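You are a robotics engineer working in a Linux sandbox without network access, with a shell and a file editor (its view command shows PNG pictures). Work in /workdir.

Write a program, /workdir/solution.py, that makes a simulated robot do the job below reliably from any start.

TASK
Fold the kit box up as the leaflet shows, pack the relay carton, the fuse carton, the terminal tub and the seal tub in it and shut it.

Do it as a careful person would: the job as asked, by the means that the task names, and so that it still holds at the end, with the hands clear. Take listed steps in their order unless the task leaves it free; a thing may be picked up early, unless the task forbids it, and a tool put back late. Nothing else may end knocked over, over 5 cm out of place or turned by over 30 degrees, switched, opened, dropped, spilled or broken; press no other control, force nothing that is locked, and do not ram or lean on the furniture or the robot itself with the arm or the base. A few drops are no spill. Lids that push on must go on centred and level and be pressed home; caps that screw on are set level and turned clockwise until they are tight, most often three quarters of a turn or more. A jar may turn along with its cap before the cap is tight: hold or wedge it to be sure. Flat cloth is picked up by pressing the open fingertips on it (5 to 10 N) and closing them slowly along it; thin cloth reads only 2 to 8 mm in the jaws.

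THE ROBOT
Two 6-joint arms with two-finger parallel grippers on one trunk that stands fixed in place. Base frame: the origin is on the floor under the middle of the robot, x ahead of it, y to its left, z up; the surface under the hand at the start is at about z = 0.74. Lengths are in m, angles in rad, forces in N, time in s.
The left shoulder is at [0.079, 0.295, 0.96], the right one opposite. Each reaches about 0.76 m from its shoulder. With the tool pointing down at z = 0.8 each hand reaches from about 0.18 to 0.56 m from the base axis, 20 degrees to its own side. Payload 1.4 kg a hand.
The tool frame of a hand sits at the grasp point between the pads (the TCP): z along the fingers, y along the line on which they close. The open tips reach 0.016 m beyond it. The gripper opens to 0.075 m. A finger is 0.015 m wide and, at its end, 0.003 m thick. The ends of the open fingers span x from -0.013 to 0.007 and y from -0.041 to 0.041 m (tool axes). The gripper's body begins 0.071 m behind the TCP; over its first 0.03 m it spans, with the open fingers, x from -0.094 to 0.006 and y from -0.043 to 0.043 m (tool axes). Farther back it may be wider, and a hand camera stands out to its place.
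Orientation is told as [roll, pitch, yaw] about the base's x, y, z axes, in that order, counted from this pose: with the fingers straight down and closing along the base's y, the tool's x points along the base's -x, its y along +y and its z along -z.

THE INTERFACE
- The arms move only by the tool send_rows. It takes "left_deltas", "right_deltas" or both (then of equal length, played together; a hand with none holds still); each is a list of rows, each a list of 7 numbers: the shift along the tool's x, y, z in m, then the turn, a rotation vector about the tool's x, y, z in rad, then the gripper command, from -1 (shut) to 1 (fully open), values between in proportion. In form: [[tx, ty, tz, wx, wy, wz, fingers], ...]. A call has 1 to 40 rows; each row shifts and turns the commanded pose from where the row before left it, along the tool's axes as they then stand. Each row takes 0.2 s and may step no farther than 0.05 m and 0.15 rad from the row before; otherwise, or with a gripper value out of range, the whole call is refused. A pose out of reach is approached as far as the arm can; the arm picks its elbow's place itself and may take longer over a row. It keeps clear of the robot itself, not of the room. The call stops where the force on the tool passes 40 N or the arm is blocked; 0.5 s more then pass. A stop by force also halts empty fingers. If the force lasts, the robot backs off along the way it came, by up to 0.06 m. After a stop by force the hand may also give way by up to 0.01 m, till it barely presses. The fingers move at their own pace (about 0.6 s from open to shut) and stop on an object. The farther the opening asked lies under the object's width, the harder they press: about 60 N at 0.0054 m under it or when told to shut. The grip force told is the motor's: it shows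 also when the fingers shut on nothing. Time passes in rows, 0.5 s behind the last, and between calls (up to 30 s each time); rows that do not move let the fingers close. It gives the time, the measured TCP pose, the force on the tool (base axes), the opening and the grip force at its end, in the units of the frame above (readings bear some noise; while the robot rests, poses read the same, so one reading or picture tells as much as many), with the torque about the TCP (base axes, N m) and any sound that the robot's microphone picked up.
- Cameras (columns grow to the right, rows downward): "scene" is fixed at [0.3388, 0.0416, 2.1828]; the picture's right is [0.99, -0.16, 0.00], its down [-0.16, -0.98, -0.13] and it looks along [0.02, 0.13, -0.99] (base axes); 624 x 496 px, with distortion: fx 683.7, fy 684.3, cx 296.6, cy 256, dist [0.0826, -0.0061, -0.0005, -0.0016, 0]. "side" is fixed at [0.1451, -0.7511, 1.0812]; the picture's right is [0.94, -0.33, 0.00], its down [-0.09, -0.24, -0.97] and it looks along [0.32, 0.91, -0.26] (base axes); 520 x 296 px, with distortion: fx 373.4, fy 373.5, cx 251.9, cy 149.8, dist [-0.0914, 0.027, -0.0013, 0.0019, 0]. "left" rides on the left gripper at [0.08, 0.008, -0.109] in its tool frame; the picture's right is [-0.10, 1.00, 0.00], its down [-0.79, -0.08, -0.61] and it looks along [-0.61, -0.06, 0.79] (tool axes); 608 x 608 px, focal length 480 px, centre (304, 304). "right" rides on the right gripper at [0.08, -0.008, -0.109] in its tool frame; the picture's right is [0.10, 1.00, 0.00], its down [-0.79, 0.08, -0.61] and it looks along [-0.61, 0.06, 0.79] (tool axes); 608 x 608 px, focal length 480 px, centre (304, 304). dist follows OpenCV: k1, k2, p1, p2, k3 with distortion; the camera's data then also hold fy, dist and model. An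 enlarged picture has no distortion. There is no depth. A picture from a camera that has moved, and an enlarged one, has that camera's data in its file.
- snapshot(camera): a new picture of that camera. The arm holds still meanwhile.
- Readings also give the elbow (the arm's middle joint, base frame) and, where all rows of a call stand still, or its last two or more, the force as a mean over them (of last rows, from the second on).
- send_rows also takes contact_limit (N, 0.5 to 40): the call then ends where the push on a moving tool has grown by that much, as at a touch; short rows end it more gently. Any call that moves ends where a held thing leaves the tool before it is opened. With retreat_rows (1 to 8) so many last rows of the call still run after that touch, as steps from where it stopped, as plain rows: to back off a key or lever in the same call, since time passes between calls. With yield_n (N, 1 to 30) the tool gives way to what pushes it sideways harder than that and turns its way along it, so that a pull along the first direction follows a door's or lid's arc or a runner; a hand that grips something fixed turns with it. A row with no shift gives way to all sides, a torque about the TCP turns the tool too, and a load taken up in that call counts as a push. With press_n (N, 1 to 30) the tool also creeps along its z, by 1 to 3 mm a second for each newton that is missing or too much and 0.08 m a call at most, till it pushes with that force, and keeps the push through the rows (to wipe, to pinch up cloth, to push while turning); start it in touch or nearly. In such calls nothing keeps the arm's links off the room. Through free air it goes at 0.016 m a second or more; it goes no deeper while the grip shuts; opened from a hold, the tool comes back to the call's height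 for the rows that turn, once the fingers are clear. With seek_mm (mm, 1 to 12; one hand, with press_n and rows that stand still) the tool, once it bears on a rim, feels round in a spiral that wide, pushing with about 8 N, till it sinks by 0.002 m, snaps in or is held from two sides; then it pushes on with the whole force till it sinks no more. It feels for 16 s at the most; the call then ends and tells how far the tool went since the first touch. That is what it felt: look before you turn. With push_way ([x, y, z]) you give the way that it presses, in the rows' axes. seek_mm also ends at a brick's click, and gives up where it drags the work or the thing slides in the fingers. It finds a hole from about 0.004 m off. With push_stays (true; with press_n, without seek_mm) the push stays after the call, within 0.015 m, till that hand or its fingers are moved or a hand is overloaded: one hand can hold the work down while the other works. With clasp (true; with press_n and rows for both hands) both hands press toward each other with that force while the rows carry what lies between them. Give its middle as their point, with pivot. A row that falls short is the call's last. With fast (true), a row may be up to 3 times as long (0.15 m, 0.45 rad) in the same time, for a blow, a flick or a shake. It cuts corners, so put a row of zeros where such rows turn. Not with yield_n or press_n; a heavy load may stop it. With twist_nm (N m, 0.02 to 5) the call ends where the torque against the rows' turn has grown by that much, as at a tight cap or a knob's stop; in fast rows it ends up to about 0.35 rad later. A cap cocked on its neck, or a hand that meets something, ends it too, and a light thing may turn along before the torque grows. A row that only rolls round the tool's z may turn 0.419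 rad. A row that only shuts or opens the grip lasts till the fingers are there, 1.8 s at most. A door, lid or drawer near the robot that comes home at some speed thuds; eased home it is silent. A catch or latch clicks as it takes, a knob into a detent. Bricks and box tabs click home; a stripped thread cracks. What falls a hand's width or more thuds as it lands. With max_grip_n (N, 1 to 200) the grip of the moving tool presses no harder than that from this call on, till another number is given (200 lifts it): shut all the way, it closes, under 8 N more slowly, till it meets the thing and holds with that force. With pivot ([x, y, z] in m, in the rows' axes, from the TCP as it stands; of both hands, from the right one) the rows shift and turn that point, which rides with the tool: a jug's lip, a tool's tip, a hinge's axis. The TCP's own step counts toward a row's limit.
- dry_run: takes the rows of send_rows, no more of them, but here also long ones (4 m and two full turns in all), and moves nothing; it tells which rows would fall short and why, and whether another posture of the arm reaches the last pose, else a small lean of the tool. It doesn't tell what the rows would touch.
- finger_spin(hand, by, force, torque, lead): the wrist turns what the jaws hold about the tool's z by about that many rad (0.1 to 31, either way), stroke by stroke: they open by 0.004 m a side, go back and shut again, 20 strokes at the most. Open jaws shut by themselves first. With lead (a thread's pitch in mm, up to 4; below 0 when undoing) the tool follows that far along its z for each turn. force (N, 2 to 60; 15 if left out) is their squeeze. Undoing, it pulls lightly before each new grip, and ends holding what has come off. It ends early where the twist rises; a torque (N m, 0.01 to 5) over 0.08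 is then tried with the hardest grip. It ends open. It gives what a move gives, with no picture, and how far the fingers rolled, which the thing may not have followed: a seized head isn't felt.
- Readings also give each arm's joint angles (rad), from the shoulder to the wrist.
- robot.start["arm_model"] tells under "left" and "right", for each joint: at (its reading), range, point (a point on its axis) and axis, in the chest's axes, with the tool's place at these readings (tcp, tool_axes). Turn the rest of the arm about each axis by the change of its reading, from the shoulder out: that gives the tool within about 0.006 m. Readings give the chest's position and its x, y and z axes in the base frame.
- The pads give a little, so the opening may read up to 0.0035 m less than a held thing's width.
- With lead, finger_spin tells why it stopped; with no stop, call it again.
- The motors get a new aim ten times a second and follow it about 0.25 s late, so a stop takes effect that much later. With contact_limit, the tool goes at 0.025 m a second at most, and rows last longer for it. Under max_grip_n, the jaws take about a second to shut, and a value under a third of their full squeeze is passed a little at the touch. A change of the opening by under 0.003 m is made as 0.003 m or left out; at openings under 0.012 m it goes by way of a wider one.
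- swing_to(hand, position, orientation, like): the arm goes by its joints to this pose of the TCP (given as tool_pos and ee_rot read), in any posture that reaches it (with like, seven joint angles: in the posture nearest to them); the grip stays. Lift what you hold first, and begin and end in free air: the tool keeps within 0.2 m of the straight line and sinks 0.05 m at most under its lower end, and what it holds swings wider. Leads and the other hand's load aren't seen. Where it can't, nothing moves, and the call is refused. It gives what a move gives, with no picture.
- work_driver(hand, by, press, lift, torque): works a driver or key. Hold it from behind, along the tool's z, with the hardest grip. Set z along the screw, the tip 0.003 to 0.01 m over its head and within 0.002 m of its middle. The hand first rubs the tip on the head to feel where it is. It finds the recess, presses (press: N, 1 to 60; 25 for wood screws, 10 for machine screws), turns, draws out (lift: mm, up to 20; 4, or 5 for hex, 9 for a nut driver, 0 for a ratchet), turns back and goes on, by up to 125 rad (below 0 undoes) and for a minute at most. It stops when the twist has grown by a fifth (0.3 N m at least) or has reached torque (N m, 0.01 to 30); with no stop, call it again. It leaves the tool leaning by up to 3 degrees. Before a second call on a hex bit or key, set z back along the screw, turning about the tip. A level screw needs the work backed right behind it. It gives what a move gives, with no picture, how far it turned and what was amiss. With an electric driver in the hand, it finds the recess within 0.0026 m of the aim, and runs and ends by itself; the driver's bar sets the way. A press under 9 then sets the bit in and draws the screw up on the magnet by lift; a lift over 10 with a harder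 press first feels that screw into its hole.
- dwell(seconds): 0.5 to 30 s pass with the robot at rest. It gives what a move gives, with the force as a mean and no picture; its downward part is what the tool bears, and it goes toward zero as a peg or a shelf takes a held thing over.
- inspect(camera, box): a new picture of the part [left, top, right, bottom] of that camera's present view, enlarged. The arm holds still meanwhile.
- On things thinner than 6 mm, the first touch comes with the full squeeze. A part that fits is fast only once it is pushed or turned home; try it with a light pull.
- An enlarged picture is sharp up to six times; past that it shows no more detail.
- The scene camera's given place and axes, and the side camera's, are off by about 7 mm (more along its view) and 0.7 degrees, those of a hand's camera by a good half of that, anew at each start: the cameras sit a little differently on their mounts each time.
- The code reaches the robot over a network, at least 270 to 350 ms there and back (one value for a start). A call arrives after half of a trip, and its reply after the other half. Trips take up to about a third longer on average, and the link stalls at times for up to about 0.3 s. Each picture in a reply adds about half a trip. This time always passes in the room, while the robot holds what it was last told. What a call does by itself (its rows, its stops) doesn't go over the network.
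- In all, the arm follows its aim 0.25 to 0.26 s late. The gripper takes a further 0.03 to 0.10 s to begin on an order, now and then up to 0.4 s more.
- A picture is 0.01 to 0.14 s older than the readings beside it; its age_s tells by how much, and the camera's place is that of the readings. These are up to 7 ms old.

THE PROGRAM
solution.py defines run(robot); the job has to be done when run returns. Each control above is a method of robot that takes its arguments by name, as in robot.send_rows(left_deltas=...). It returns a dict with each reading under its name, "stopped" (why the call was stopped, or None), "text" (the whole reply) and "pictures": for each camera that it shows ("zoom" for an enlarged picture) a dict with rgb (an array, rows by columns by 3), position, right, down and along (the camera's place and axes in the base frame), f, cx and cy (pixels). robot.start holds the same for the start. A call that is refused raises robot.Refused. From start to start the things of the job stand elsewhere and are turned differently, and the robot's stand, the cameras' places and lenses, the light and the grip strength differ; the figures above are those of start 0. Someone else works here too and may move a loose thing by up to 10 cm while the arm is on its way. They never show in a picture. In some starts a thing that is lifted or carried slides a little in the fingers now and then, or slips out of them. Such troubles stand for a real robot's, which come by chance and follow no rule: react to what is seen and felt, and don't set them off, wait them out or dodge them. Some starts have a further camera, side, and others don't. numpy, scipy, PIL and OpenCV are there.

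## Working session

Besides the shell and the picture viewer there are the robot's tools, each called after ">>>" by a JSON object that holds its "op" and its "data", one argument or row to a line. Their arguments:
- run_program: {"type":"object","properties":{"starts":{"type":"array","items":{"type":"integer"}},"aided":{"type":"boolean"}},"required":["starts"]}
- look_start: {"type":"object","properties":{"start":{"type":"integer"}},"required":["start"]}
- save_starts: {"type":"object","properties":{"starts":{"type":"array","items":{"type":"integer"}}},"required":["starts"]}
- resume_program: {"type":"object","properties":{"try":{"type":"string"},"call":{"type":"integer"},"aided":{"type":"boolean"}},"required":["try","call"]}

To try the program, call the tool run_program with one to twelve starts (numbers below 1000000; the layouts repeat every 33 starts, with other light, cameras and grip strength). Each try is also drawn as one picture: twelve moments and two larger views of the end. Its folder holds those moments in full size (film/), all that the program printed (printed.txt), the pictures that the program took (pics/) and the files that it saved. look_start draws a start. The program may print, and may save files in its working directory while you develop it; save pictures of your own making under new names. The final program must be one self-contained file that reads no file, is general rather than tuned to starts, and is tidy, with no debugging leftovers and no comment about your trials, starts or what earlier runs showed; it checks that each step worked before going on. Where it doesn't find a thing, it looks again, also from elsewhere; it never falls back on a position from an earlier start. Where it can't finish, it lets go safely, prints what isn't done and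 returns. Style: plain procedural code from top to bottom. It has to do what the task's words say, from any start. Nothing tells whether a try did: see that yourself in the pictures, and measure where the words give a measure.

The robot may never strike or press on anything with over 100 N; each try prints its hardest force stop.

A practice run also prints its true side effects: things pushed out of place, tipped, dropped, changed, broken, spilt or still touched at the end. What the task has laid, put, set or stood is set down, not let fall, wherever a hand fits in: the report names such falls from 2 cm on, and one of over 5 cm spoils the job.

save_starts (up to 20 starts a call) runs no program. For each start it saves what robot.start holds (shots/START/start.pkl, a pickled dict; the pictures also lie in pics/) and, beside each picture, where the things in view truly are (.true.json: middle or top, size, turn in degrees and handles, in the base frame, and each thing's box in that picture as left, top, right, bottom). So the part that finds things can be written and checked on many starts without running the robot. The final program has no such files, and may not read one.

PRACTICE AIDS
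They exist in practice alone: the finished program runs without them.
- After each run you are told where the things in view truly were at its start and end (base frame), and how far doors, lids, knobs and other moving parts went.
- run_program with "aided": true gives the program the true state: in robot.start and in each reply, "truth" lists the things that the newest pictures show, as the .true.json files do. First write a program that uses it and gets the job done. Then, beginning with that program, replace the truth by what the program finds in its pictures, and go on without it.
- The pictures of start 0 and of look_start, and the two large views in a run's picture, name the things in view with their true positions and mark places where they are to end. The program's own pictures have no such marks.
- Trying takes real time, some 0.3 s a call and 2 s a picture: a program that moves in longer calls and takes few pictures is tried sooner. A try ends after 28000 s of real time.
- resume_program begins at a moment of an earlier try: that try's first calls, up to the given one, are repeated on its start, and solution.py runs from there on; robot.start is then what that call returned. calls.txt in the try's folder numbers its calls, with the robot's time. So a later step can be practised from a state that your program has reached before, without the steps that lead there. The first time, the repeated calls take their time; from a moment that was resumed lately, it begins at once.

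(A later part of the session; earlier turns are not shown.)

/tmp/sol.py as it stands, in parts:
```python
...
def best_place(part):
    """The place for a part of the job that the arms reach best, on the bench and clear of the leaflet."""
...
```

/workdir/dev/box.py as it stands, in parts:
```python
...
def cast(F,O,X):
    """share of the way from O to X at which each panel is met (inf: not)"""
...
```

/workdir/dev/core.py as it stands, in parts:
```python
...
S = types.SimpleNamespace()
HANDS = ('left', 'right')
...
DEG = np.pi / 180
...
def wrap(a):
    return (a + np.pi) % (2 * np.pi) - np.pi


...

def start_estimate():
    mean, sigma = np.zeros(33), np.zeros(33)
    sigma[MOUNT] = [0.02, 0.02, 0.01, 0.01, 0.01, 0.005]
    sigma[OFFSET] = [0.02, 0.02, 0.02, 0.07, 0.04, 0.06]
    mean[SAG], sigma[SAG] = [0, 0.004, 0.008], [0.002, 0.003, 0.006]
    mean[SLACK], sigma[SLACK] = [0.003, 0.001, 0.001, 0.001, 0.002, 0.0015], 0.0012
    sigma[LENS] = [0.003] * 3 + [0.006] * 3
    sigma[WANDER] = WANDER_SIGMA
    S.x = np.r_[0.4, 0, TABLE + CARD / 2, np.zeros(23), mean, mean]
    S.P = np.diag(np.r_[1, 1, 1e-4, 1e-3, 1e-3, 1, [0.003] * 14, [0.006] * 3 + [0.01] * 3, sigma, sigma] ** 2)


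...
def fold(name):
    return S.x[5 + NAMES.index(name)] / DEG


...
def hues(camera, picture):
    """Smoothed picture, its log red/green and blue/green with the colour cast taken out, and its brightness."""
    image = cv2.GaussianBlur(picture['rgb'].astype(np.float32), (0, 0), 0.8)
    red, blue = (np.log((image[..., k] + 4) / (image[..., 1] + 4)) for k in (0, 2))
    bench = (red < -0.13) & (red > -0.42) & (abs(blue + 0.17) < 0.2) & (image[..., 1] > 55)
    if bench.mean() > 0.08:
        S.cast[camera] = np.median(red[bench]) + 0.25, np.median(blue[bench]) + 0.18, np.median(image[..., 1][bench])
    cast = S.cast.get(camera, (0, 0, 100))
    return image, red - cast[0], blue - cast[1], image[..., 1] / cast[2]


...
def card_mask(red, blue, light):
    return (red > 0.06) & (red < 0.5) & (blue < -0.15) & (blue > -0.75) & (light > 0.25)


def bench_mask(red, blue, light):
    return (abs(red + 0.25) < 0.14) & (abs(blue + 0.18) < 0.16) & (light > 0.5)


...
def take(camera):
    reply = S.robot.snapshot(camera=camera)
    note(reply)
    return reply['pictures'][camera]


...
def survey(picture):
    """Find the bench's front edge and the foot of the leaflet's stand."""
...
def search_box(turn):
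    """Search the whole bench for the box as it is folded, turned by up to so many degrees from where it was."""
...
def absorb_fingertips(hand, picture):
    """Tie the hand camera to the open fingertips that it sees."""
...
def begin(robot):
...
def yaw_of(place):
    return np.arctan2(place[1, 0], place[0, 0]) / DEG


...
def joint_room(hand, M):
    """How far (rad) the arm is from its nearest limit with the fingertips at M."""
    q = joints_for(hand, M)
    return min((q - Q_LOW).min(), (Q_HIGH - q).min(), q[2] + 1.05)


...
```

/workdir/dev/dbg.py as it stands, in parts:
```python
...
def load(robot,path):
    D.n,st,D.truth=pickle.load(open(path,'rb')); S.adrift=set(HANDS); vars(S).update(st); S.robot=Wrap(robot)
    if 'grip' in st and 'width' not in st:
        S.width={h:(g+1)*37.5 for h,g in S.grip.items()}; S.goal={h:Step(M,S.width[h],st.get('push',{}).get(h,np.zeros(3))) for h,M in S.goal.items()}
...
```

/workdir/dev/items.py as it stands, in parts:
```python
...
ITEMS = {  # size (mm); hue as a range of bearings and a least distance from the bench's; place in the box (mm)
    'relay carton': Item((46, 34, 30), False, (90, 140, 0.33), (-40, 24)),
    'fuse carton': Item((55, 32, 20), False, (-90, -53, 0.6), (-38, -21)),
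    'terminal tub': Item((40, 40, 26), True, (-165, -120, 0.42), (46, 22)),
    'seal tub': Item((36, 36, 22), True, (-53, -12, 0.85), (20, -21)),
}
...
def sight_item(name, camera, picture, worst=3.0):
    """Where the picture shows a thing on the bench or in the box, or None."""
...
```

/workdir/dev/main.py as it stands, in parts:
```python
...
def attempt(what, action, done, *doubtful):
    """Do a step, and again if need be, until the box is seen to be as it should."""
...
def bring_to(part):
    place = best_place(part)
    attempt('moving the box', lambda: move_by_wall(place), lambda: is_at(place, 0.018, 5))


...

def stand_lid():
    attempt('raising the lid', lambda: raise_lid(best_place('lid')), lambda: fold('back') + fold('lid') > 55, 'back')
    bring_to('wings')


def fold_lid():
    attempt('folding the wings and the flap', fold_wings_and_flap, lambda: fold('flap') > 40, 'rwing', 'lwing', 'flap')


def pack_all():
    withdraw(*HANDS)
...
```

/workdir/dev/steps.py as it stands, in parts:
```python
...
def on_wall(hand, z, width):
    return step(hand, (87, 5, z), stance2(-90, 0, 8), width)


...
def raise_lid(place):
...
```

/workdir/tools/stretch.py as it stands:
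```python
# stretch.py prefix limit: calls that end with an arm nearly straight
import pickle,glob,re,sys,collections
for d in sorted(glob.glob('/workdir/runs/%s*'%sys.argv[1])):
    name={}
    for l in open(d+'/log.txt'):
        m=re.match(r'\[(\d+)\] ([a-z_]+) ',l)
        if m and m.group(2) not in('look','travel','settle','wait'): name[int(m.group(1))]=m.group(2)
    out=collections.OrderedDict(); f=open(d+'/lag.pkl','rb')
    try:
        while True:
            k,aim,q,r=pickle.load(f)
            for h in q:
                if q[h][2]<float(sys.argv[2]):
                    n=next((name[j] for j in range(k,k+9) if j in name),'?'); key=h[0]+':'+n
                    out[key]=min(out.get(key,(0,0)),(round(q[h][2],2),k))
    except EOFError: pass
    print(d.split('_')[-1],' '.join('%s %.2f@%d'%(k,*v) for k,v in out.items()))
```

View /tmp/m.png

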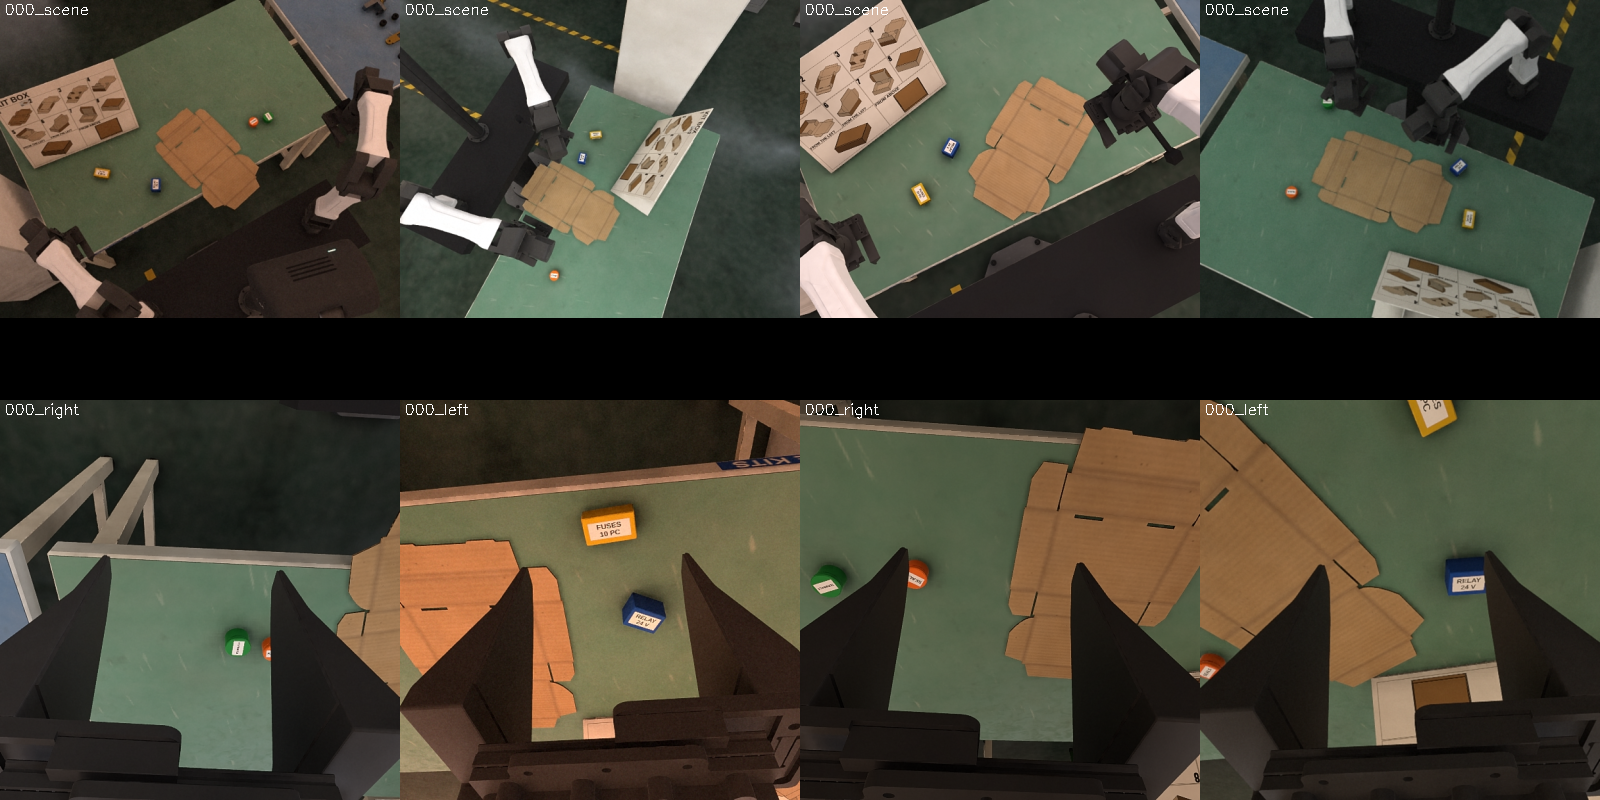

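```bash
cd /workdir; python - <<'E'
s=open('dev/core.py').read()
old=s[s.index("    bench = (red < -0.13) & (red > -0.42)"):s.index("    cast = S.cast.get(camera, (0, 0, 100))")]
new='''    if camera in S.cast:
        bench = (abs(red - S.cast[camera][0] + 0.27) < 0.14) & (abs(blue - S.cast[camera][1] + 0.18) < 0.2)
    else:  # the bench is green in warm and in cold light alike
        bench = abs(red + blue + 0.46) < 0.18
    bench &= image[..., 1] > 40
    if bench.mean() > 0.08:
        bench &= image[..., 1] > 0.5 * np.percentile(image[..., 1][bench], 90)
        S.cast[camera] = np.median(red[bench]) + 0.25, np.median(blue[bench]) + 0.18, np.median(image[..., 1][bench])
'''
s=s.replace(old,new)
s=s.replace('''    start_estimate()


def play''','''    start_estimate()
    for camera in ('scene', *HANDS):
        hues(camera, robot.start['pictures'][camera])


def play''')
open('dev/core.py','w').write(s)
E
cat > tools/casts.py <<'E'
import sys,pickle,glob; sys.path.insert(0,'/workdir/dev')
from core import *
np.set_printoptions(precision=2,suppress=True,linewidth=200)
R={}
for d in sorted(glob.glob('/workdir/shots/*'),key=lambda d:int(d.split('/')[-1])):
    st=pickle.load(open(d+'/start.pkl','rb')); S.cast={}
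    for cam in ('scene','left','right'):
        hues(cam,st['pictures'][cam]); first=S.cast[cam]
        im,red,blue,light=hues(cam,st['pictures'][cam]); c=card_mask(red,blue,light)
        R.setdefault(cam,[]).append((int(d.split('/')[-1]),*S.cast[cam],first[0]-S.cast[cam][0],bench_mask(red,blue,light).mean(),c.mean(),np.median(red[c]),np.median(blue[c]),np.median(light[c])))
for cam,r in R.items():
    r=np.array(r); print(cam); print(np.nanpercentile(r[:,1:],[0,5,50,95,100],axis=0)); print(r[np.argsort(r[:,1])[[0,1,-3,-2,-1]]])
print('drift within runs')
for d in sorted(glob.glob('/workdir/runs/088*'))[:6]:
    S.cast={}; T={}
    for f in sorted(glob.glob(d+'/ov/*.pkl')):
        cam,p=pickle.load(open(f,'rb'))[:2]; hues(cam,p)
        if cam in S.cast: T.setdefault(cam,[]).append(S.cast[cam])
    print(d[-7:],*['%s %s..%s'%(c[0],np.min(t,0),np.max(t,0)) for c,t in T.items()])
E
python tools/casts.py 2>&1 | grep -v Warn
```

```text
scene
[[ -0.07  -0.14  72.11  -0.01   0.21   0.04   0.2   -0.35   0.94]
 [ -0.04  -0.08  84.76  -0.     0.24   0.06   0.21  -0.34   0.96]
 [  0.    -0.   104.61   0.     0.33   0.09   0.23  -0.33   1.04]
 [  0.08   0.06 125.61   0.     0.41   0.13   0.25  -0.33   1.13]
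 [  0.2    0.07 145.65   0.     0.45   0.15   0.25  -0.32   1.16]]
[[ 17.    -0.07   0.01 117.76   0.     0.31   0.08   0.22  -0.33   1.04]
 [204.    -0.05  -0.02 100.9    0.     0.4    0.09   0.25  -0.33   1.  ]
 [ 25.     0.09  -0.09 106.36   0.     0.25   0.12   0.23  -0.34   0.99]
 [ 13.     0.1   -0.03 120.41  -0.     0.36   0.12   0.21  -0.33   1.09]
 [ 59.     0.2   -0.14  92.18  -0.     0.26   0.07   0.22  -0.33   1.02]]
left
[[ -0.08  -0.19  73.3   -0.     0.25   0.01   0.19  -0.52   0.54]
 [ -0.04  -0.07  76.26  -0.     0.27   0.01   0.2   -0.51   0.67]
 [  0.01   0.    97.43  -0.     0.35   0.23   0.22  -0.34   1.13]
 [  0.07   0.06 119.01   0.     0.5    0.3    0.32  -0.33   1.2 ]
 [  0.3    0.07 140.     0.     0.54   0.32   0.33  -0.32   1.21]]
[[211.    -0.08   0.06  97.65   0.     0.35   0.28   0.21  -0.33   1.14]
 [210.    -0.05   0.06  90.48   0.     0.4    0.24   0.23  -0.33   1.13]
 [ 33.     0.07  -0.    91.87  -0.     0.41   0.22   0.21  -0.33   1.14]
 [  0.     0.11  -0.12  91.95   0.     0.39   0.21   0.22  -0.35   1.08]
 [ 17.     0.3   -0.19 112.98  -0.     0.31   0.12   0.19  -0.32   1.11]]
right
[[ -0.11  -0.11  83.1   -0.     0.22   0.     0.09  -0.35   0.88]
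 [ -0.1   -0.05  93.95  -0.     0.28   0.04   0.17  -0.35   0.93]
 [ -0.02   0.01 107.97   0.     0.39   0.24   0.23  -0.34   0.99]
 [  0.05   0.07 139.03   0.     0.47   0.33   0.25  -0.28   1.06]
 [  0.12   0.08 151.22   0.     0.6    0.37   0.26  -0.16   1.11]]
[[ 34.    -0.11   0.04 111.78   0.     0.36   0.33   0.24  -0.34   0.95]
 [206.    -0.1    0.06 116.25   0.     0.35   0.23   0.24  -0.34   0.96]
 [200.     0.06  -0.06  99.1   -0.     0.29   0.24   0.22  -0.35   0.96]
 [ 59.     0.07  -0.01 125.43  -0.     0.22   0.04   0.2   -0.35   0.95]
 [ 31.     0.12  -0.11  96.24  -0.     0.35   0.2    0.24  -0.35   0.99]]
drift within runs
start55 s [-0.04  0.01 81.11]..[ -0.03   0.02 101.08] l [-0.06 -0.02 65.58]..[  0.01   0.02 113.52] r [-0.05 -0.03 70.77]..[  0.05   0.01 125.51]
start57 s [-0.07 -0.01 84.3 ]..[-0.06 -0.01 94.63] l [-0.06 -0.03 73.12]..[  0.01   0.03 115.6 ] r [-0.06 -0.05 68.3 ]..[  0.01   0.02 109.38]
start59 s [ 0.19 -0.14 88.61]..[ 0.19 -0.14 88.66]
start66 s [  0.01  -0.07 105.51]..[  0.02  -0.06 119.19] l [-0.   -0.09 72.31]..[  0.06  -0.01 135.76] r [ 0.02 -0.11 95.32]..[  0.08  -0.05 144.08]
start67 s [-0.03  0.   97.53]..[ -0.02   0.01 118.36] l [-0.05  0.02 77.89]..[  0.03   0.08 137.69] r [-0.04  0.01 92.33]..[  0.05   0.06 142.62]
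start68 s [-0.04  0.01 83.71]..[-0.03  0.01 95.63] l [-0.04 -0.02 55.88]..[  0.07   0.03 145.24] r [-0.04  0.02 72.37]..[  0.03   0.05 107.97]
```

```bash
cd /workdir; sed -n '/^def absorb_fingertips/,/^    H, residual/p' dev/core.py; cat > tools/startchk.py <<'E'
import sys,pickle,glob,json; sys.path.insert(0,'/workdir/dev')
import core
from core import *
from items import *
np.set_printoptions(precision=0,suppress=True,linewidth=200)
class R:
    def __init__(s,st): s.start=st
    def snapshot(s,camera): return {'pictures':s.start['pictures']}
for n in sorted(map(int,sys.argv[1:]),key=lambda n:(n%33,n)):
    d='/workdir/shots/%d'%n; st=pickle.load(open(d+'/start.pkl','rb')); begin(R(st)); p=take('scene')
    T=json.load(open(d+'/pics/000_scene.true.json')); T={t['name']:t for t in (T if isinstance(T,list) else T['things'])}
    survey(p); search_box(180); b=T.get('kit box'); it=[]
    for name in ITEMS:
        f=sight_item(name,'scene',p,5); t=T.get(name)
        it.append('-' if t is None and f is None else '??' if t is None else 'MISS' if f is None else '%.0f'%(1000*np.linalg.norm(f.centre[:2]-t['centre'][:2])))
    print(n%33,n,'edge %.0f'%(S.edge*1000),'stand',S.stand[:2,3]*1000,'%.0f'%yaw_of(S.stand),'box',b and ((S.x[:2]-b['centre'][:2])*1000,round(wrap(S.x[5]-b['yaw']*DEG)/DEG)),it,[absorb_fingertips(h,st['pictures'][h]) for h in HANDS])
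E
python tools/startchk.py 26 59 $(seq 2 20) $(seq 200 218) 2>&1 | cut -c1-170
```

```text
def absorb_fingertips(hand, picture):
    """Tie the hand camera to the open fingertips that it sees."""
    image = cv2.GaussianBlur(picture['rgb'].astype(np.float32).max(2), (0, 0), 0.8)
    rows, residual = [], []
    for side in (-1, 1):
        corner = np.array([0.0063, side * (S.now[hand + '_gripper_width'] / 2 + 0.0011), 0.0154])

        def pixel(lens):
            return project(picture, CAMERA_ON_TOOL[hand] @ frame(rotmat(lens[3:]), lens[:3]), corner)
        lens = S.x[ARM[hand]][LENS]
        left, top = (pixel(np.zeros(6)) - [60, 55]).astype(int)
        window = image[top:top + 130, left:left + 120]
        level = (np.percentile(window, 8) + np.percentile(window, 70)) / 2
        dark = cv2.morphologyEx((window < level).astype(np.uint8), cv2.MORPH_OPEN, np.ones((3, 3)))
        _, labels, stats, _ = cv2.connectedComponentsWithStats(dark)
        ys, xs = np.nonzero(labels == 1 + stats[1:, cv2.CC_STAT_AREA].argmax())
        if not 5 < ys.min() < 110 or not 15 < (ys == ys.min() + 20).sum() < 40:
            return False
        seen = np.array([left + xs[ys < ys.min() + 4].mean(), top + ys.min()])
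        H = np.zeros((2, len(S.x)))
        H[:, ARM[hand]][:, LENS] = np.stack([(pixel(lens + 1e-5 * e) - pixel(lens)) / 1e-5 for e in np.eye(6)], 1)
        rows.append(H / 0.6)
        residual.append((seen - pixel(lens)) / 0.6)
    H, residual = np.vstack(rows), np.concatenate(residual)
2 2 edge 320 stand [703. 163.] 3 box (array([ 15., -24.]), -1) ['33', '30', '30', '27'] [True, True]
2 200 edge 310 stand [700. 184.] 3 box (array([ 6., -3.]), -1) ['7', '7', '8', '6'] [False, True]
3 3 edge 206 stand [650. 139.] -1 box (array([ 3., 15.]), -1) ['15', '15', '18', '18'] [True, False]
3 201 edge 214 stand [660. 129.] 0 box (array([12., -6.]), -1) ['12', '15', '14', '14'] [True, True]
4 4 edge 262 stand [564.  28.] -11 box (array([4., 2.]), -1) ['8', 'MISS', 'MISS', '2'] [False, True]
4 202 edge 244 stand [546.  44.] -10 box (array([-11.,  17.]), -1) ['16', '19', 'MISS', '19'] [True, True]
5 5 edge 256 stand [648. -10.] 1 box (array([  4., -11.]), -1) ['11', '11', '13', '13'] [True, True]
5 203 edge 268 stand [663.   5.] 1 box (array([16.,  4.]), -1) ['14', 'MISS', '17', 'MISS'] [True, True]
6 6 edge 248 stand [661. 119.] 10 box (array([ -5., -16.]), -1) ['16', '15', '19', '18'] [True, True]
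6 204 edge 256 stand [669. 152.] 9 box (array([ 1., 23.]), -1) ['25', '24', '27', '22'] [True, True]
7 7 edge 238 stand [558. 189.] -2 box (array([-12.,  14.]), 0) ['26', '23', '17', '18'] [True, True]
7 205 edge 256 stand [584. 339.] -2 box (array([6., 5.]), 0) ['6', '21', 'MISS', '8'] [True, True]
8 8 edge 290 stand [627.  84.] 11 box (array([-18.,   8.]), -1) ['17', '17', '17', '18'] [True, True]
8 206 edge 322 stand [667.  87.] 11 box (array([18.,  8.]), -1) ['MISS', '16', '20', '21'] [False, True]
9 9 edge 254 stand [610.   9.] -1 box (array([ -5., -13.]), 1) ['MISS', '5', 'MISS', '10'] [True, False]
9 207 edge 244 stand [601.  13.] -2 box (array([-8., -7.]), 1) ['9', '9', '13', '16'] [True, True]
10 10 edge 260 stand [697.  99.] -3 box (array([ 4., -8.]), -2) ['10', 'MISS', '12', '12'] [True, True]
10 208 edge 254 stand [691. 103.] -4 box (array([ 4., -2.]), -2) ['2', 'MISS', '2', '1'] [True, True]
11 11 edge 182 stand [572.  46.] -8 box (array([-13.,   8.]), -1) ['19', '18', '13', '16'] [True, True]
11 209 edge 196 stand [583.  21.] -10 box (array([ -7., -10.]), -1) ['8', '11', '47', '13'] [True, True]
12 12 edge 260 stand [710.  61.] 15 box (array([7., 8.]), -2) ['7', '11', '6', 'MISS'] [False, True]
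12 210 edge 254 stand [695.  53.] 15 box (array([ 1., -7.]), 1) ['7', '9', '5', '6'] [False, True]
13 13 edge 256 stand [721.  39.] 15 box (array([ 2., 25.]), 0) ['25', '25', 'MISS', 'MISS'] [True, True]
13 211 edge 256 stand [721.  29.] 16 box (array([8., 7.]), 0) ['9', '8', '15', '16'] [False, False]
14 14 edge 200 stand [423.  -8.] -9 box (array([ 0., 19.]), 0) ['17', '12', 'MISS', '20'] [True, True]
14 212 edge 202 stand [437.  -4.] -9 box (array([ -3., -11.]), 0) ['8', '13', 'MISS', '12'] [True, True]
15 15 edge 148 stand [551.  39.] 10 box (array([-6.,  3.]), 0) ['9', '10', '5', '5'] [False, True]
15 213 edge 158 stand [557.  35.] 9 box (array([3., 0.]), 0) ['4', '3', '2', '19'] [False, True]
16 16 edge 278 stand [614.  37.] -10 box (array([-30., -12.]), -2) ['31', '29', '32', '32'] [False, True]
16 214 edge 302 stand [639.  63.] -10 box (array([-3.,  9.]), -2) ['7', '8', '5', '7'] [True, True]
17 17 edge 290 stand [735. -38.] 3 box (array([-17.,  12.]), 2) ['20', '20', '19', '19'] [False, True]
17 215 edge 320 stand [774. -29.] 3 box (array([19., 15.]), 2) ['28', '23', 'MISS', '22'] [True, False]
18 18 edge 314 stand [750. 102.] -1 box (array([8., 1.]), 0) ['8', '7', '7', '8'] [True, True]
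18 216 edge 316 stand [751.  91.] -2 box (array([11., -5.]), 0) ['12', '13', '11', 'MISS'] [True, True]
19 19 edge 260 stand [583. 189.] -11 box (array([ 3., 13.]), -1) ['16', '15', '16', 'MISS'] [True, True]
19 217 edge 232 stand [558. 176.] -11 box (array([-21.,  -2.]), -1) ['21', '20', '25', '25'] [True, True]
20 20 edge 238 stand [649. 184.] -6 box (array([-12., -17.]), -1) ['MISS', 'MISS', '18', 'MISS'] [True, True]
20 218 edge 262 stand [671. 211.] -6 box (array([ 6., 10.]), 2) ['11', '10', '16', '15'] [True, True]
26 26 edge 358 stand [700.  31.] -6 box (array([3., 3.]), -1) ['2', '2', '5', '3'] [True, True]
26 59 edge 364 stand [713.  24.] -6 box (array([12., -3.]), -1) ['12', '12', '9', '10'] [True, False]
```

```bash
cd /workdir; python - <<'E'
s=open('dev/main.py').read()
old=s[s.index("def stand_lid():"):s.index("def fold_lid():")]
new='''def stand_lid():
    def lift():
        if joint_room('left', on_wall('left', 55, 30).pose) < 0.08:
            bring_to('lid')
        raise_lid(best_place('lid'))
    attempt('raising the lid', lift, lambda: fold('back') + fold('lid') > 55, 'back')
    bring_to('wings')


'''
s=s.replace(old,new)
open('dev/main.py','w').write(s)
E
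sed -n 1,30p dev/core.py; cat > tools/unused.py <<'E'
import ast,sys,re
s=open(sys.argv[1]).read(); t=ast.parse(s)
names=[n.name for n in t.body if isinstance(n,(ast.FunctionDef,ast.ClassDef))]+[x.id for n in t.body if isinstance(n,ast.Assign) for tg in n.targets for x in ast.walk(tg) if isinstance(x,ast.Name)]+[a.asname or a.name for n in t.body if isinstance(n,(ast.Import,ast.ImportFrom)) for a in n.names]
loads=[n.id for n in ast.walk(t) if isinstance(n,ast.Name) and isinstance(n.ctx,ast.Load)]
print('unused',[n for n in names if n not in loads]); print('twice',[n for n in set(names) if names.count(n)>1])
import builtins
stores={n.id for n in ast.walk(t) if isinstance(n,ast.Name) and isinstance(n.ctx,ast.Store)}|{n.arg for n in ast.walk(t) if isinstance(n,ast.arg)}|{n.name for n in ast.walk(t) if isinstance(n,(ast.FunctionDef,ast.ExceptHandler))}
print('undefined',{n for n in loads if n not in names and n not in stores and not hasattr(builtins,n)}); print('longest',max(map(len,s.split('\n'))))
E
python tools/build.py solution.py; python tools/unused.py solution.py; grep -n "#" solution.py | grep -v "^[0-9]*:# ---" | cut -c1-170
```

```text
import collections
import contextlib
import re
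import types
import cv2
import numpy as np
from scipy.ndimage import map_coordinates
from scipy.spatial import cKDTree
from scipy.spatial.transform import Rotation

S = types.SimpleNamespace()
HANDS = ('left', 'right')
SIGN = {'left': -1, 'right': 1}
OTHER = {'left': 'right', 'right': 'left'}
UP = np.array([0, 0, 1.0])
TABLE = 0.74
MM = 0.001
DEG = np.pi / 180


class Unfinished(Exception):
    """A step could not be done."""


class Lost(Exception):
    """The box is not where, or not as, it was expected, or a hand ran into something."""


# ---------------------------------------------------------------- poses

2140 lines
unused ['run']
twice []
undefined set()
longest 140
98:# Joint angles count from "upper arm upright, forearm level, tool down", alike for both arms.
175:PANELS = {  # parent, a point of the crease, its axis, outline
259:# One Gaussian holds the box's pose, its fold angles, the scene camera's error and the arms' errors.
386:    else:  # the bench is green in warm and in cold light alike
1188:ROLL = [  # front, top, inner, lean, opening, push
1191:FOLD_DOWN = [  # height of the outer fingertip, opening, lean, downward push
1522:ITEMS = {  # size (mm); hue as a range of bearings and a least distance from the bench's; place in the box (mm)
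1789:VIEWS = [  # place of the fingertips (mm) and stance from which a hand's camera looks at the blank
1792:PLACES = {  # for each part of the job, places for the box (x, y, yaw), from the one that the arms reach best
1799:TAKEN_UP = {  # points that the box and the hands reach on the leaflet's side
1803:GRIPS = [  # two points of the blank's edge (mm) with their outward bearings, and the force that squeezes them
```

```bash
cd /workdir; python - <<'E'
s=open('dev/core.py').read()
s='''"""Fold the kit box as the leaflet shows, pack the two cartons and the two tubs in it, and shut it.

A model of the blank is fitted to the cameras' pictures. That tells where the box is, how far each crease is folded and
where the fingertips truly are. Card springs back, so each crease is bent well past the angle at which it is to stay.
"""
'''+s
open('dev/core.py','w').write(s)
E
python tools/build.py solution.py
```

```text
2145 lines
```

>>> {"op": "run_program", "data": {
  "starts": [125,120,121,131,126,127,128,129,130,124,122,116]
}}

```text
start 125: the program ran to its end; ended at 1301 s after 541 calls; force stops 0; side effects: none; picture: runs/090_start125/film.png
truly, at the start (base frame, m): kit box middle [0.513, -0.129, 0.741], turned 103.0 degrees; relay carton middle [0.459, 0.084, 0.755], turned -30.0 degrees; kit box inside top [0.511, -0.129, 0.743], turned 103.0 degrees; fuse carton middle [0.599, 0.238, 0.75], turned 51.0 degrees; terminal tub middle [0.485, -0.427, 0.753], turned 180.0 degrees; seal tub middle [0.497, -0.368, 0.751], turned 95.0 degrees; kit box left lid wing middle [0.365, -0.263, 0.741], turned to 0.0 degrees (shut 90.0, open 0.0); kit box lid flap middle [0.27, -0.185, 0.741], turned to -0.0 degrees (shut 90.0, open 0.0);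 kit box left back ear middle [0.452, -0.254, 0.741], turned to 0.0 degrees (shut 90.0, open 0.0); kit box lid middle [0.346, -0.167, 0.741], turned to -0.0 degrees (shut 90.0, open 0.0)
truly, at the end (base frame, m): kit box middle [0.421, 0.004, 0.741], turned -95.0 degrees; relay carton middle [0.447, 0.038, 0.758], turned -96.0 degrees; kit box inside top [0.423, 0.004, 0.743], turned -95.0 degrees; fuse carton middle [0.401, 0.043, 0.753], turned -96.0 degrees; terminal tub middle [0.437, -0.044, 0.756], turned 104.0 degrees; seal tub middle [0.397, -0.018, 0.754], turned -10.0 degrees; kit box left front ear middle [0.364, 0.069, 0.763], turned to 89.5 degrees (shut 90.0, open 0.0); kit box right front ear middle [0.353, -0.049, 0.763], turned to 89.5 degrees (shut 90.0, open 0.0); kit box right side middle [0.413, -0.082, 0.763], turned to 89.1 degrees (shut 90.0, open 0.0); kit box left side middle [0.43, 0.09, 0.763], turned to 89.1 degrees (shut 90.0, open 0.0); kit box right lid wing middle [0.418, -0.077, 0.769], turned to 95.3 degrees (shut 90.0, open 0.0); kit box left lid wing middle [0.433, 0.084, 0.769], turned to 94.8 degrees (shut 90.0, open 0.0); kit box wall top middle [0.358, 0.01, 0.785], turned to 78.7 degrees (shut 90.0, open 0.0); kit box front wall middle [0.355, 0.01, 0.763], turned to 89.4 degrees (shut 90.0, open 0.0); kit box inner wall middle [0.362, 0.01, 0.765], turned to 100.1 degrees (shut 90.0, open 0.0); kit box lid flap middle [0.366, 0.009, 0.768], turned to 86.9 degrees (shut 90.0, open 0.0)
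truly, parts that move: kit box left lid wing turns from 90 (shut) to 0 (open) degrees: 0 at the start, 0 to 163.5 on the way, 94.8 at the end; kit box lid flap turns from 90 (shut) to 0 (open) degrees: -0 at the start, -1.3 to 116.4 on the way, 86.9 at the end; kit box left back ear turns from 90 (shut) to 0 (open) degrees: 0 at the start, -23.6 to 154.3 on the way, 89.3 at the end; kit box lid turns from 90 (shut) to 0 (open) degrees: -0 at the start, -0 to 92.5 on the way, 92.5 at the end; kit box right lid wing turns from 90 (shut) to 0 (open) degrees: 0 at the start, 0 to 162.6 on the way, 95.3 at the end; kit box back wall turns from 90 (shut) to 0 (open) degrees: -0 at the start, -0.4 to 90.6 on the way, 87 at the end; kit box right back ear turns from 90 (shut) to 0 (open) degrees: 0 at the start, -17.6 to 154.4 on the way, 89.3 at the end; kit box left side turns from 90 (shut) to 0 (open) degrees: -0 at the start, -0.1 to 144.4 on the way, 89.1 at the end
The box is folded, packed and shut.

start 120: the program ran to its end; ended at 495 s after 232 calls; force stops 1, the hardest at 40 N; side effects: none; picture: runs/090_start120/film.png
truly, at the start (base frame, m): kit box middle [0.379, -0.038, 0.741], turned -118.0 degrees; relay carton middle [0.502, 0.129, 0.755], turned 65.0 degrees; kit box inside top [0.381, -0.039, 0.743], turned -118.0 degrees; fuse carton middle [0.385, 0.182, 0.75], turned 23.0 degrees; terminal tub middle [0.269, -0.25, 0.753], turned -143.0 degrees; seal tub middle [0.399, -0.343, 0.751], turned -73.0 degrees; kit box right side middle [0.329, -0.134, 0.741], turned to 0.0 degrees (shut 90.0, open 0.0); kit box right back ear middle [0.407, -0.174, 0.741], turned to 0.0 degrees (shut 90.0, open 0.0); kit box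 right front ear middle [0.249, -0.092, 0.741], turned to -0.0 degrees (shut 90.0, open 0.0); kit box right lid wing middle [0.488, -0.205, 0.741], turned to 0.0 degrees (shut 90.0, open 0.0); kit box back wall middle [0.458, -0.079, 0.741], turned to -0.0 degrees (shut 90.0, open 0.0); kit box lid middle [0.531, -0.117, 0.741], turned to -0.0 degrees (shut 90.0, open 0.0); kit box front wall middle [0.301, 0.003, 0.741], turned to -0.0 degrees (shut 90.0, open 0.0); kit box wall top middle [0.279, 0.015, 0.741], turned to -0.0 degrees (shut 90.0, open 0.0); kit box inner wall middle [0.257, 0.026, 0.741], turned to 0.0 degrees (shut 90.0, open 0.0); kit box lid flap middle [0.601, -0.154, 0.741], turned to 0.0 degrees (shut 90.0, open 0.0)
truly, at the end (base frame, m): kit box middle [0.379, -0.146, 0.742], turned -104.0 degrees; relay carton middle [0.414, 0.397, 0.755], turned -163.0 degrees; kit box inside top [0.38, -0.147, 0.743], turned -104.0 degrees; fuse carton middle [0.434, 0.238, 0.75], turned -9.0 degrees; terminal tub middle [0.491, -0.497, 0.753], turned -79.0 degrees; seal tub middle [0.384, -0.443, 0.751], turned -8.0 degrees; kit box right front ear middle [0.27, -0.215, 0.763], turned to -8.2 degrees (shut 90.0, open 0.0); kit box right side middle [0.358, -0.232, 0.763], turned to 85.2 degrees (shut 90.0, open 0.0); kit box inner wall middle [0.245, -0.114, 0.742], turned to -0.0 degrees (shut 90.0, open 0.0); kit box wall top middle [0.269, -0.12, 0.742], turned to -0.0 degrees (shut 90.0, open 0.0); kit box front wall middle [0.293, -0.126, 0.742], turned to 0.0 degrees (shut 90.0, open 0.0); kit box right back ear middle [0.442, -0.256, 0.763], turned to -8.2 degrees (shut 90.0, open 0.0); kit box left front ear middle [0.322, -0.027, 0.765],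 turned to -43.9 degrees (shut 90.0, open 0.0); kit box back wall middle [0.464, -0.167, 0.742], turned to 0.0 degrees (shut 90.0, open 0.0); kit box left side middle [0.398, -0.064, 0.763], turned to 95.8 degrees (shut 90.0, open 0.0); kit box right lid wing middle [0.525, -0.282, 0.742], turned to 0.0 degrees (shut 90.0, open 0.0)
truly, parts that move: kit box right side turns from 90 (shut) to 0 (open) degrees: 0 at the start, 0 to 143 on the way, 85.2 at the end; kit box right back ear turns from 90 (shut) to 0 (open) degrees: 0 at the start, -19.8 to 0.3 on the way, -8.2 at the end; kit box right front ear turns from 90 (shut) to 0 (open) degrees: -0 at the start, -19.9 to -0 on the way, -8.2 at the end; kit box right lid wing turns from 90 (shut) to 0 (open) degrees: 0 at the start, 0 to 0 on the way, 0 at the end; kit box back wall turns from 90 (shut) to 0 (open) degrees: -0 at the start, -0.3 to -0 on the way, 0 at the end; kit box lid turns from 90 (shut) to 0 (open) degrees: -0 at the start, -0 to 0.2 on the way, -0 at the end; kit box front wall turns from 90 (shut) to 0 (open) degrees: -0 at the start, -0 to -0 on the way, 0 at the end; kit box wall top turns from 90 (shut) to 0 (open) degrees: -0 at the start, -0 to -0 on the way, -0 at the end
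Stopped: the box could not be made out. Not done: folding the sides and the ears, locking the front wall, raising the lid, folding the wings and the flap, packing the box, shutting the box.

start 121: the program ran to its end; ended at 1189 s after 514 calls; force stops 0; side effects: none; picture: runs/090_start121/film.png
truly, at the start (base frame, m): kit box middle [0.318, -0.168, 0.741], turned -92.0 degrees; relay carton middle [0.382, 0.103, 0.755], turned -36.0 degrees; kit box inside top [0.32, -0.168, 0.743], turned -92.0 degrees; fuse carton middle [0.232, 0.05, 0.75], turned -104.0 degrees; terminal tub middle [0.25, -0.416, 0.753], turned 47.0 degrees; seal tub middle [0.489, -0.402, 0.751], turned -142.0 degrees; kit box left front ear middle [0.231, -0.058, 0.741], turned to -0.0 degrees (shut 90.0, open 0.0); kit box left side middle [0.321, -0.06, 0.741], turned to 0.0 degrees (shut 90.0, open 0.0); kit box left back ear middle [0.409, -0.063, 0.741], turned to 0.0 degrees (shut 90.0, open 0.0); kit box front wall middle [0.23, -0.166, 0.741], turned to -0.0 degrees (shut 90.0, open 0.0); kit box wall top middle [0.205, -0.165, 0.741], turned to -0.0 degrees (shut 90.0, open 0.0); kit box inner wall middle [0.181, -0.164, 0.741], turned to 0.0 degrees (shut 90.0, open 0.0); kit box right side middle [0.315, -0.276, 0.741], turned to 0.0 degrees (shut 90.0, open 0.0); kit box right front ear middle [0.225, -0.274, 0.741], turned to -0.0 degrees (shut 90.0, open 0.0); kit box back wall middle [0.406, -0.17, 0.741], turned to -0.0 degrees (shut 90.0, open 0.0); kit box right back ear middle [0.403, -0.278, 0.741], turned to 0.0 degrees (shut 90.0, open 0.0)
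truly, at the end (base frame, m): kit box middle [0.347, -0.052, 0.741], turned -96.0 degrees; relay carton middle [0.373, -0.02, 0.758], turned -96.0 degrees; kit box inside top [0.348, -0.052, 0.743], turned -96.0 degrees; fuse carton middle [0.328, -0.014, 0.753], turned -97.0 degrees; terminal tub middle [0.362, -0.101, 0.756], turned 68.0 degrees; seal tub middle [0.32, -0.072, 0.754], turned 125.0 degrees; kit box right front ear middle [0.277, -0.105, 0.763], turned to 89.5 degrees (shut 90.0, open 0.0); kit box right side middle [0.337, -0.139, 0.763], turned to 89.0 degrees (shut 90.0, open 0.0); kit box right lid wing middle [0.342, -0.133, 0.769], turned to 94.0 degrees (shut 90.0, open 0.0); kit box wall top middle [0.283, -0.045, 0.785], turned to 79.7 degrees (shut 90.0, open 0.0); kit box right back ear middle [0.403, -0.121, 0.763], turned to 89.3 degrees (shut 90.0, open 0.0); kit box lid flap middle [0.291, -0.046, 0.768], turned to 87.3 degrees (shut 90.0, open 0.0); kit box front wall middle [0.28, -0.045, 0.763], turned to 89.4 degrees (shut 90.0, open 0.0); kit box inner wall middle [0.287, -0.046, 0.765], turned to 99.2 degrees (shut 90.0, open 0.0); kit box lid middle [0.353, -0.053, 0.785], turned to 92.2 degrees (shut 90.0, open 0.0); kit box left front ear middle [0.29, 0.014, 0.763], turned to 89.5 degrees (shut 90.0, open 0.0)
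truly, parts that move: kit box left front ear turns from 90 (shut) to 0 (open) degrees: -0 at the start, -27.8 to 141.1 on the way, 89.5 at the end; kit box left side turns from 90 (shut) to 0 (open) degrees: 0 at the start, 0 to 146 on the way, 89 at the end; kit box left back ear turns from 90 (shut) to 0 (open) degrees: 0 at the start, -27.8 to 158.2 on the way, 89.3 at the end; kit box front wall turns from 90 (shut) to 0 (open) degrees: -0 at the start, -0 to 91.4 on the way, 89.4 at the end; kit box wall top turns from 90 (shut) to 0 (open) degrees: -0 at the start, -0 to 98.4 on the way, 79.7 at the end; kit box inner wall turns from 90 (shut) to 0 (open) degrees: 0 at the start, 0 to 110.4 on the way, 99.2 at the end; kit box right side turns from 90 (shut) to 0 (open) degrees: 0 at the start, 0 to 142.4 on the way, 89 at the end; kit box right front ear turns from 90 (shut) to 0 (open) degrees: -0 at the start, -18.2 to 147.4 on the way, 89.5 at the end
The box is folded, packed and shut.

start 131: the program ran to its end; ended at 1197 s after 512 calls; force stops 0; side effects: none; picture: runs/090_start131/film.png
truly, at the start (base frame, m): kit box middle [0.481, -0.219, 0.741], turned -82.0 degrees; relay carton middle [0.382, -0.025, 0.755], turned -78.0 degrees; kit box inside top [0.482, -0.218, 0.743], turned -82.0 degrees; fuse carton middle [0.535, 0.153, 0.75], turned 11.0 degrees; terminal tub middle [0.316, -0.363, 0.753], turned 11.0 degrees; seal tub middle [0.316, -0.473, 0.751], turned -12.0 degrees; kit box inner wall middle [0.344, -0.239, 0.741], turned to 0.0 degrees (shut 90.0, open 0.0); kit box wall top middle [0.369, -0.235, 0.741], turned to -0.0 degrees (shut 90.0, open 0.0); kit box right front ear middle [0.407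, -0.339, 0.741], turned to -0.0 degrees (shut 90.0, open 0.0); kit box front wall middle [0.393, -0.232, 0.741], turned to -0.0 degrees (shut 90.0, open 0.0); kit box left front ear middle [0.375, -0.125, 0.741], turned to -0.0 degrees (shut 90.0, open 0.0); kit box right side middle [0.497, -0.326, 0.741], turned to 0.0 degrees (shut 90.0, open 0.0); kit box left side middle [0.465, -0.112, 0.741], turned to 0.0 degrees (shut 90.0, open 0.0); kit box right back ear middle [0.583, -0.312, 0.741], turned to 0.0 degrees (shut 90.0, open 0.0); kit box back wall middle [0.568, -0.206, 0.741], turned to -0.0 degrees (shut 90.0, open 0.0)
truly, at the end (base frame, m): kit box middle [0.388, -0.005, 0.741], turned -94.0 degrees; relay carton middle [0.414, 0.029, 0.758], turned -94.0 degrees; kit box inside top [0.389, -0.005, 0.743], turned -94.0 degrees; fuse carton middle [0.368, 0.033, 0.753], turned -94.0 degrees; terminal tub middle [0.406, -0.052, 0.756], turned -66.0 degrees; seal tub middle [0.365, -0.024, 0.754], turned -163.0 degrees; kit box left front ear middle [0.328, 0.059, 0.763], turned to 89.5 degrees (shut 90.0, open 0.0); kit box right front ear middle [0.32, -0.06, 0.763], turned to 89.5 degrees (shut 90.0, open 0.0); kit box right side middle [0.382, -0.091, 0.763], turned to 89.0 degrees (shut 90.0, open 0.0); kit box right lid wing middle [0.387, -0.086, 0.769], turned to 94.2 degrees (shut 90.0, open 0.0); kit box left side middle [0.393, 0.082, 0.763], turned to 89.0 degrees (shut 90.0, open 0.0); kit box left lid wing middle [0.397, 0.075, 0.769], turned to 97.5 degrees (shut 90.0, open 0.0); kit box wall top middle [0.324, -0.001, 0.785], turned to 79.6 degrees (shut 90.0, open 0.0); kit box front wall middle [0.321, 0.0, 0.763], turned to 89.4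 degrees (shut 90.0, open 0.0); kit box lid flap middle [0.333, -0.001, 0.769], turned to 87.0 degrees (shut 90.0, open 0.0); kit box inner wall middle [0.328, -0.001, 0.765], turned to 99.3 degrees (shut 90.0, open 0.0)
truly, parts that move: kit box inner wall turns from 90 (shut) to 0 (open) degrees: 0 at the start, 0 to 110.4 on the way, 99.3 at the end; kit box wall top turns from 90 (shut) to 0 (open) degrees: -0 at the start, -0 to 98 on the way, 79.6 at the end; kit box right front ear turns from 90 (shut) to 0 (open) degrees: -0 at the start, -23.8 to 144.2 on the way, 89.5 at the end; kit box front wall turns from 90 (shut) to 0 (open) degrees: -0 at the start, -0 to 90.7 on the way, 89.4 at the end; kit box left front ear turns from 90 (shut) to 0 (open) degrees: -0 at the start, -26.6 to 145.7 on the way, 89.5 at the end; kit box right side turns from 90 (shut) to 0 (open) degrees: 0 at the start, 0 to 144.5 on the way, 89 at the end; kit box left side turns from 90 (shut) to 0 (open) degrees: 0 at the start, 0 to 145.5 on the way, 89 at the end; kit box right back ear turns from 90 (shut) to 0 (open) degrees: 0 at the start, -23.8 to 154.2 on the way, 89.5 at the end
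The box is folded, packed and shut.

start 126: the program ran to its end; ended at 1253 s after 542 calls; force stops 0; side effects: none; picture: runs/090_start126/film.png
truly, at the start (base frame, m): kit box middle [0.465, -0.22, 0.741], turned -90.0 degrees; relay carton middle [0.461, 0.196, 0.755], turned -62.0 degrees; kit box inside top [0.467, -0.22, 0.743], turned -90.0 degrees; fuse carton middle [0.349, 0.018, 0.75], turned -109.0 degrees; terminal tub middle [0.41, -0.431, 0.753], turned 106.0 degrees; seal tub middle [0.274, -0.354, 0.751], turned -154.0 degrees; kit box right front ear middle [0.375, -0.329, 0.741], turned to -0.0 degrees (shut 90.0, open 0.0); kit box inner wall middle [0.327, -0.221, 0.741], turned to 0.0 degrees (shut 90.0, open 0.0); kit box wall top middle [0.352, -0.221, 0.741], turned to -0.0 degrees (shut 90.0, open 0.0); kit box left front ear middle [0.374, -0.113, 0.741], turned to -0.0 degrees (shut 90.0, open 0.0); kit box front wall middle [0.377, -0.221, 0.741], turned to -0.0 degrees (shut 90.0, open 0.0); kit box right side middle [0.466, -0.328, 0.741], turned to 0.0 degrees (shut 90.0, open 0.0); kit box left side middle [0.465, -0.112, 0.741], turned to 0.0 degrees (shut 90.0, open 0.0); kit box right back ear middle [0.553, -0.328, 0.741], turned to 0.0 degrees (shut 90.0, open 0.0); kit box left back ear middle [0.552, -0.112, 0.741], turned to 0.0 degrees (shut 90.0, open 0.0); kit box back wall middle [0.553, -0.22, 0.741], turned to -0.0 degrees (shut 90.0, open 0.0)
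truly, at the end (base frame, m): kit box middle [0.377, -0.008, 0.741], turned -94.0 degrees; relay carton middle [0.404, 0.028, 0.758], turned -91.0 degrees; kit box inside top [0.379, -0.008, 0.743], turned -94.0 degrees; fuse carton middle [0.356, 0.028, 0.753], turned -94.0 degrees; terminal tub middle [0.393, -0.055, 0.756], turned -2.0 degrees; seal tub middle [0.352, -0.026, 0.754], turned 135.0 degrees; kit box left front ear middle [0.318, 0.056, 0.763], turned to 89.5 degrees (shut 90.0, open 0.0); kit box right front ear middle [0.31, -0.063, 0.763], turned to 89.5 degrees (shut 90.0, open 0.0); kit box right side middle [0.371, -0.095, 0.763], turned to 89.0 degrees (shut 90.0, open 0.0); kit box right lid wing middle [0.376, -0.088, 0.769], turned to 97.1 degrees (shut 90.0, open 0.0); kit box left side middle [0.383, 0.079, 0.763], turned to 89.0 degrees (shut 90.0, open 0.0); kit box left lid wing middle [0.387, 0.072, 0.769], turned to 97.1 degrees (shut 90.0, open 0.0); kit box wall top middle [0.314, -0.003, 0.785], turned to 79.6 degrees (shut 90.0, open 0.0); kit box front wall middle [0.311, -0.003, 0.763], turned to 89.4 degrees (shut 90.0, open 0.0); kit box inner wall middle [0.318, -0.004, 0.765], turned to 99.3 degrees (shut 90.0, open 0.0); kit box lid flap middle [0.322, -0.004, 0.768], turned to 86.9 degrees (shut 90.0, open 0.0)
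truly, parts that move: kit box right front ear turns from 90 (shut) to 0 (open) degrees: -0 at the start, -17.6 to 148.1 on the way, 89.5 at the end; kit box inner wall turns from 90 (shut) to 0 (open) degrees: 0 at the start, 0 to 110.6 on the way, 99.3 at the end; kit box wall top turns from 90 (shut) to 0 (open) degrees: -0 at the start, -0 to 98.2 on the way, 79.6 at the end; kit box left front ear turns from 90 (shut) to 0 (open) degrees: -0 at the start, -27.9 to 146.4 on the way, 89.5 at the end; kit box front wall turns from 90 (shut) to 0 (open) degrees: -0 at the start, -0 to 91.2 on the way, 89.4 at the end; kit box right side turns from 90 (shut) to 0 (open) degrees: 0 at the start, 0 to 142.2 on the way, 89 at the end; kit box left side turns from 90 (shut) to 0 (open) degrees: 0 at the start, -0.1 to 146.4 on the way, 89 at the end; kit box right back ear turns from 90 (shut) to 0 (open) degrees: 0 at the start, -17.5 to 154.1 on the way, 89.4 at the end
The box is folded, packed and shut.

start 127: the program ran to its end; ended at 1290 s after 558 calls; force stops 0; side effects: none; picture: runs/090_start127/film.png
truly, at the start (base frame, m): kit box middle [0.297, -0.1, 0.741], turned -95.0 degrees; relay carton middle [0.507, 0.176, 0.755], turned -149.0 degrees; kit box inside top [0.299, -0.1, 0.743], turned -95.0 degrees; fuse carton middle [0.341, 0.222, 0.75], turned -114.0 degrees; terminal tub middle [0.382, -0.38, 0.753], turned -134.0 degrees; seal tub middle [0.431, -0.296, 0.751], turned 36.0 degrees; kit box left side middle [0.306, 0.008, 0.741], turned to 0.0 degrees (shut 90.0, open 0.0); kit box right side middle [0.288, -0.207, 0.741], turned to 0.0 degrees (shut 90.0, open 0.0); kit box left front ear middle [0.216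, 0.016, 0.741], turned to -0.0 degrees (shut 90.0, open 0.0); kit box right back ear middle [0.375, -0.215, 0.741], turned to 0.0 degrees (shut 90.0, open 0.0); kit box right front ear middle [0.198, -0.2, 0.741], turned to -0.0 degrees (shut 90.0, open 0.0); kit box left back ear middle [0.393, 0.0, 0.741], turned to 0.0 degrees (shut 90.0, open 0.0); kit box front wall middle [0.209, -0.092, 0.741], turned to -0.0 degrees (shut 90.0, open 0.0); kit box wall top middle [0.184, -0.09, 0.741], turned to -0.0 degrees (shut 90.0, open 0.0); kit box right lid wing middle [0.462, -0.212, 0.741], turned to 0.0 degrees (shut 90.0, open 0.0); kit box back wall middle [0.385, -0.107, 0.741], turned to -0.0 degrees (shut 90.0, open 0.0)
truly, at the end (base frame, m): kit box middle [0.385, -0.006, 0.741], turned -94.0 degrees; relay carton middle [0.411, 0.033, 0.758], turned 87.0 degrees; kit box inside top [0.387, -0.006, 0.743], turned -94.0 degrees; fuse carton middle [0.365, 0.03, 0.753], turned -94.0 degrees; terminal tub middle [0.402, -0.05, 0.756], turned 133.0 degrees; seal tub middle [0.36, -0.024, 0.754], turned -73.0 degrees; kit box left front ear middle [0.326, 0.058, 0.763], turned to 89.5 degrees (shut 90.0, open 0.0); kit box right front ear middle [0.318, -0.062, 0.763], turned to 89.5 degrees (shut 90.0, open 0.0); kit box right side middle [0.38, -0.093, 0.763], turned to 89.0 degrees (shut 90.0, open 0.0); kit box right lid wing middle [0.385, -0.086, 0.769], turned to 97.1 degrees (shut 90.0, open 0.0); kit box left side middle [0.391, 0.081, 0.763], turned to 89.0 degrees (shut 90.0, open 0.0); kit box left lid wing middle [0.395, 0.073, 0.769], turned to 97.9 degrees (shut 90.0, open 0.0); kit box wall top middle [0.322, -0.002, 0.785], turned to 79.4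 degrees (shut 90.0, open 0.0); kit box front wall middle [0.319, -0.002, 0.763], turned to 89.4 degrees (shut 90.0, open 0.0); kit box lid flap middle [0.33, -0.002, 0.768], turned to 87.0 degrees (shut 90.0, open 0.0); kit box inner wall middle [0.326, -0.002, 0.765], turned to 99.5 degrees (shut 90.0, open 0.0)
truly, parts that move: kit box left side turns from 90 (shut) to 0 (open) degrees: 0 at the start, 0 to 143.2 on the way, 89 at the end; kit box right side turns from 90 (shut) to 0 (open) degrees: 0 at the start, 0 to 143.6 on the way, 89 at the end; kit box left front ear turns from 90 (shut) to 0 (open) degrees: -0 at the start, -20.4 to 142.9 on the way, 89.5 at the end; kit box right back ear turns from 90 (shut) to 0 (open) degrees: 0 at the start, -21.4 to 154.8 on the way, 89.5 at the end; kit box right front ear turns from 90 (shut) to 0 (open) degrees: -0 at the start, -21.4 to 147.6 on the way, 89.5 at the end; kit box left back ear turns from 90 (shut) to 0 (open) degrees: 0 at the start, -20.3 to 156.4 on the way, 89.5 at the end; kit box front wall turns from 90 (shut) to 0 (open) degrees: -0 at the start, -0 to 90.8 on the way, 89.4 at the end; kit box wall top turns from 90 (shut) to 0 (open) degrees: -0 at the start, -0 to 98.4 on the way, 79.4 at the end
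The box is folded, packed and shut.

start 128: the program ran to its end; ended at 1161 s after 490 calls; force stops 0; side effects: none; picture: runs/090_start128/film.png
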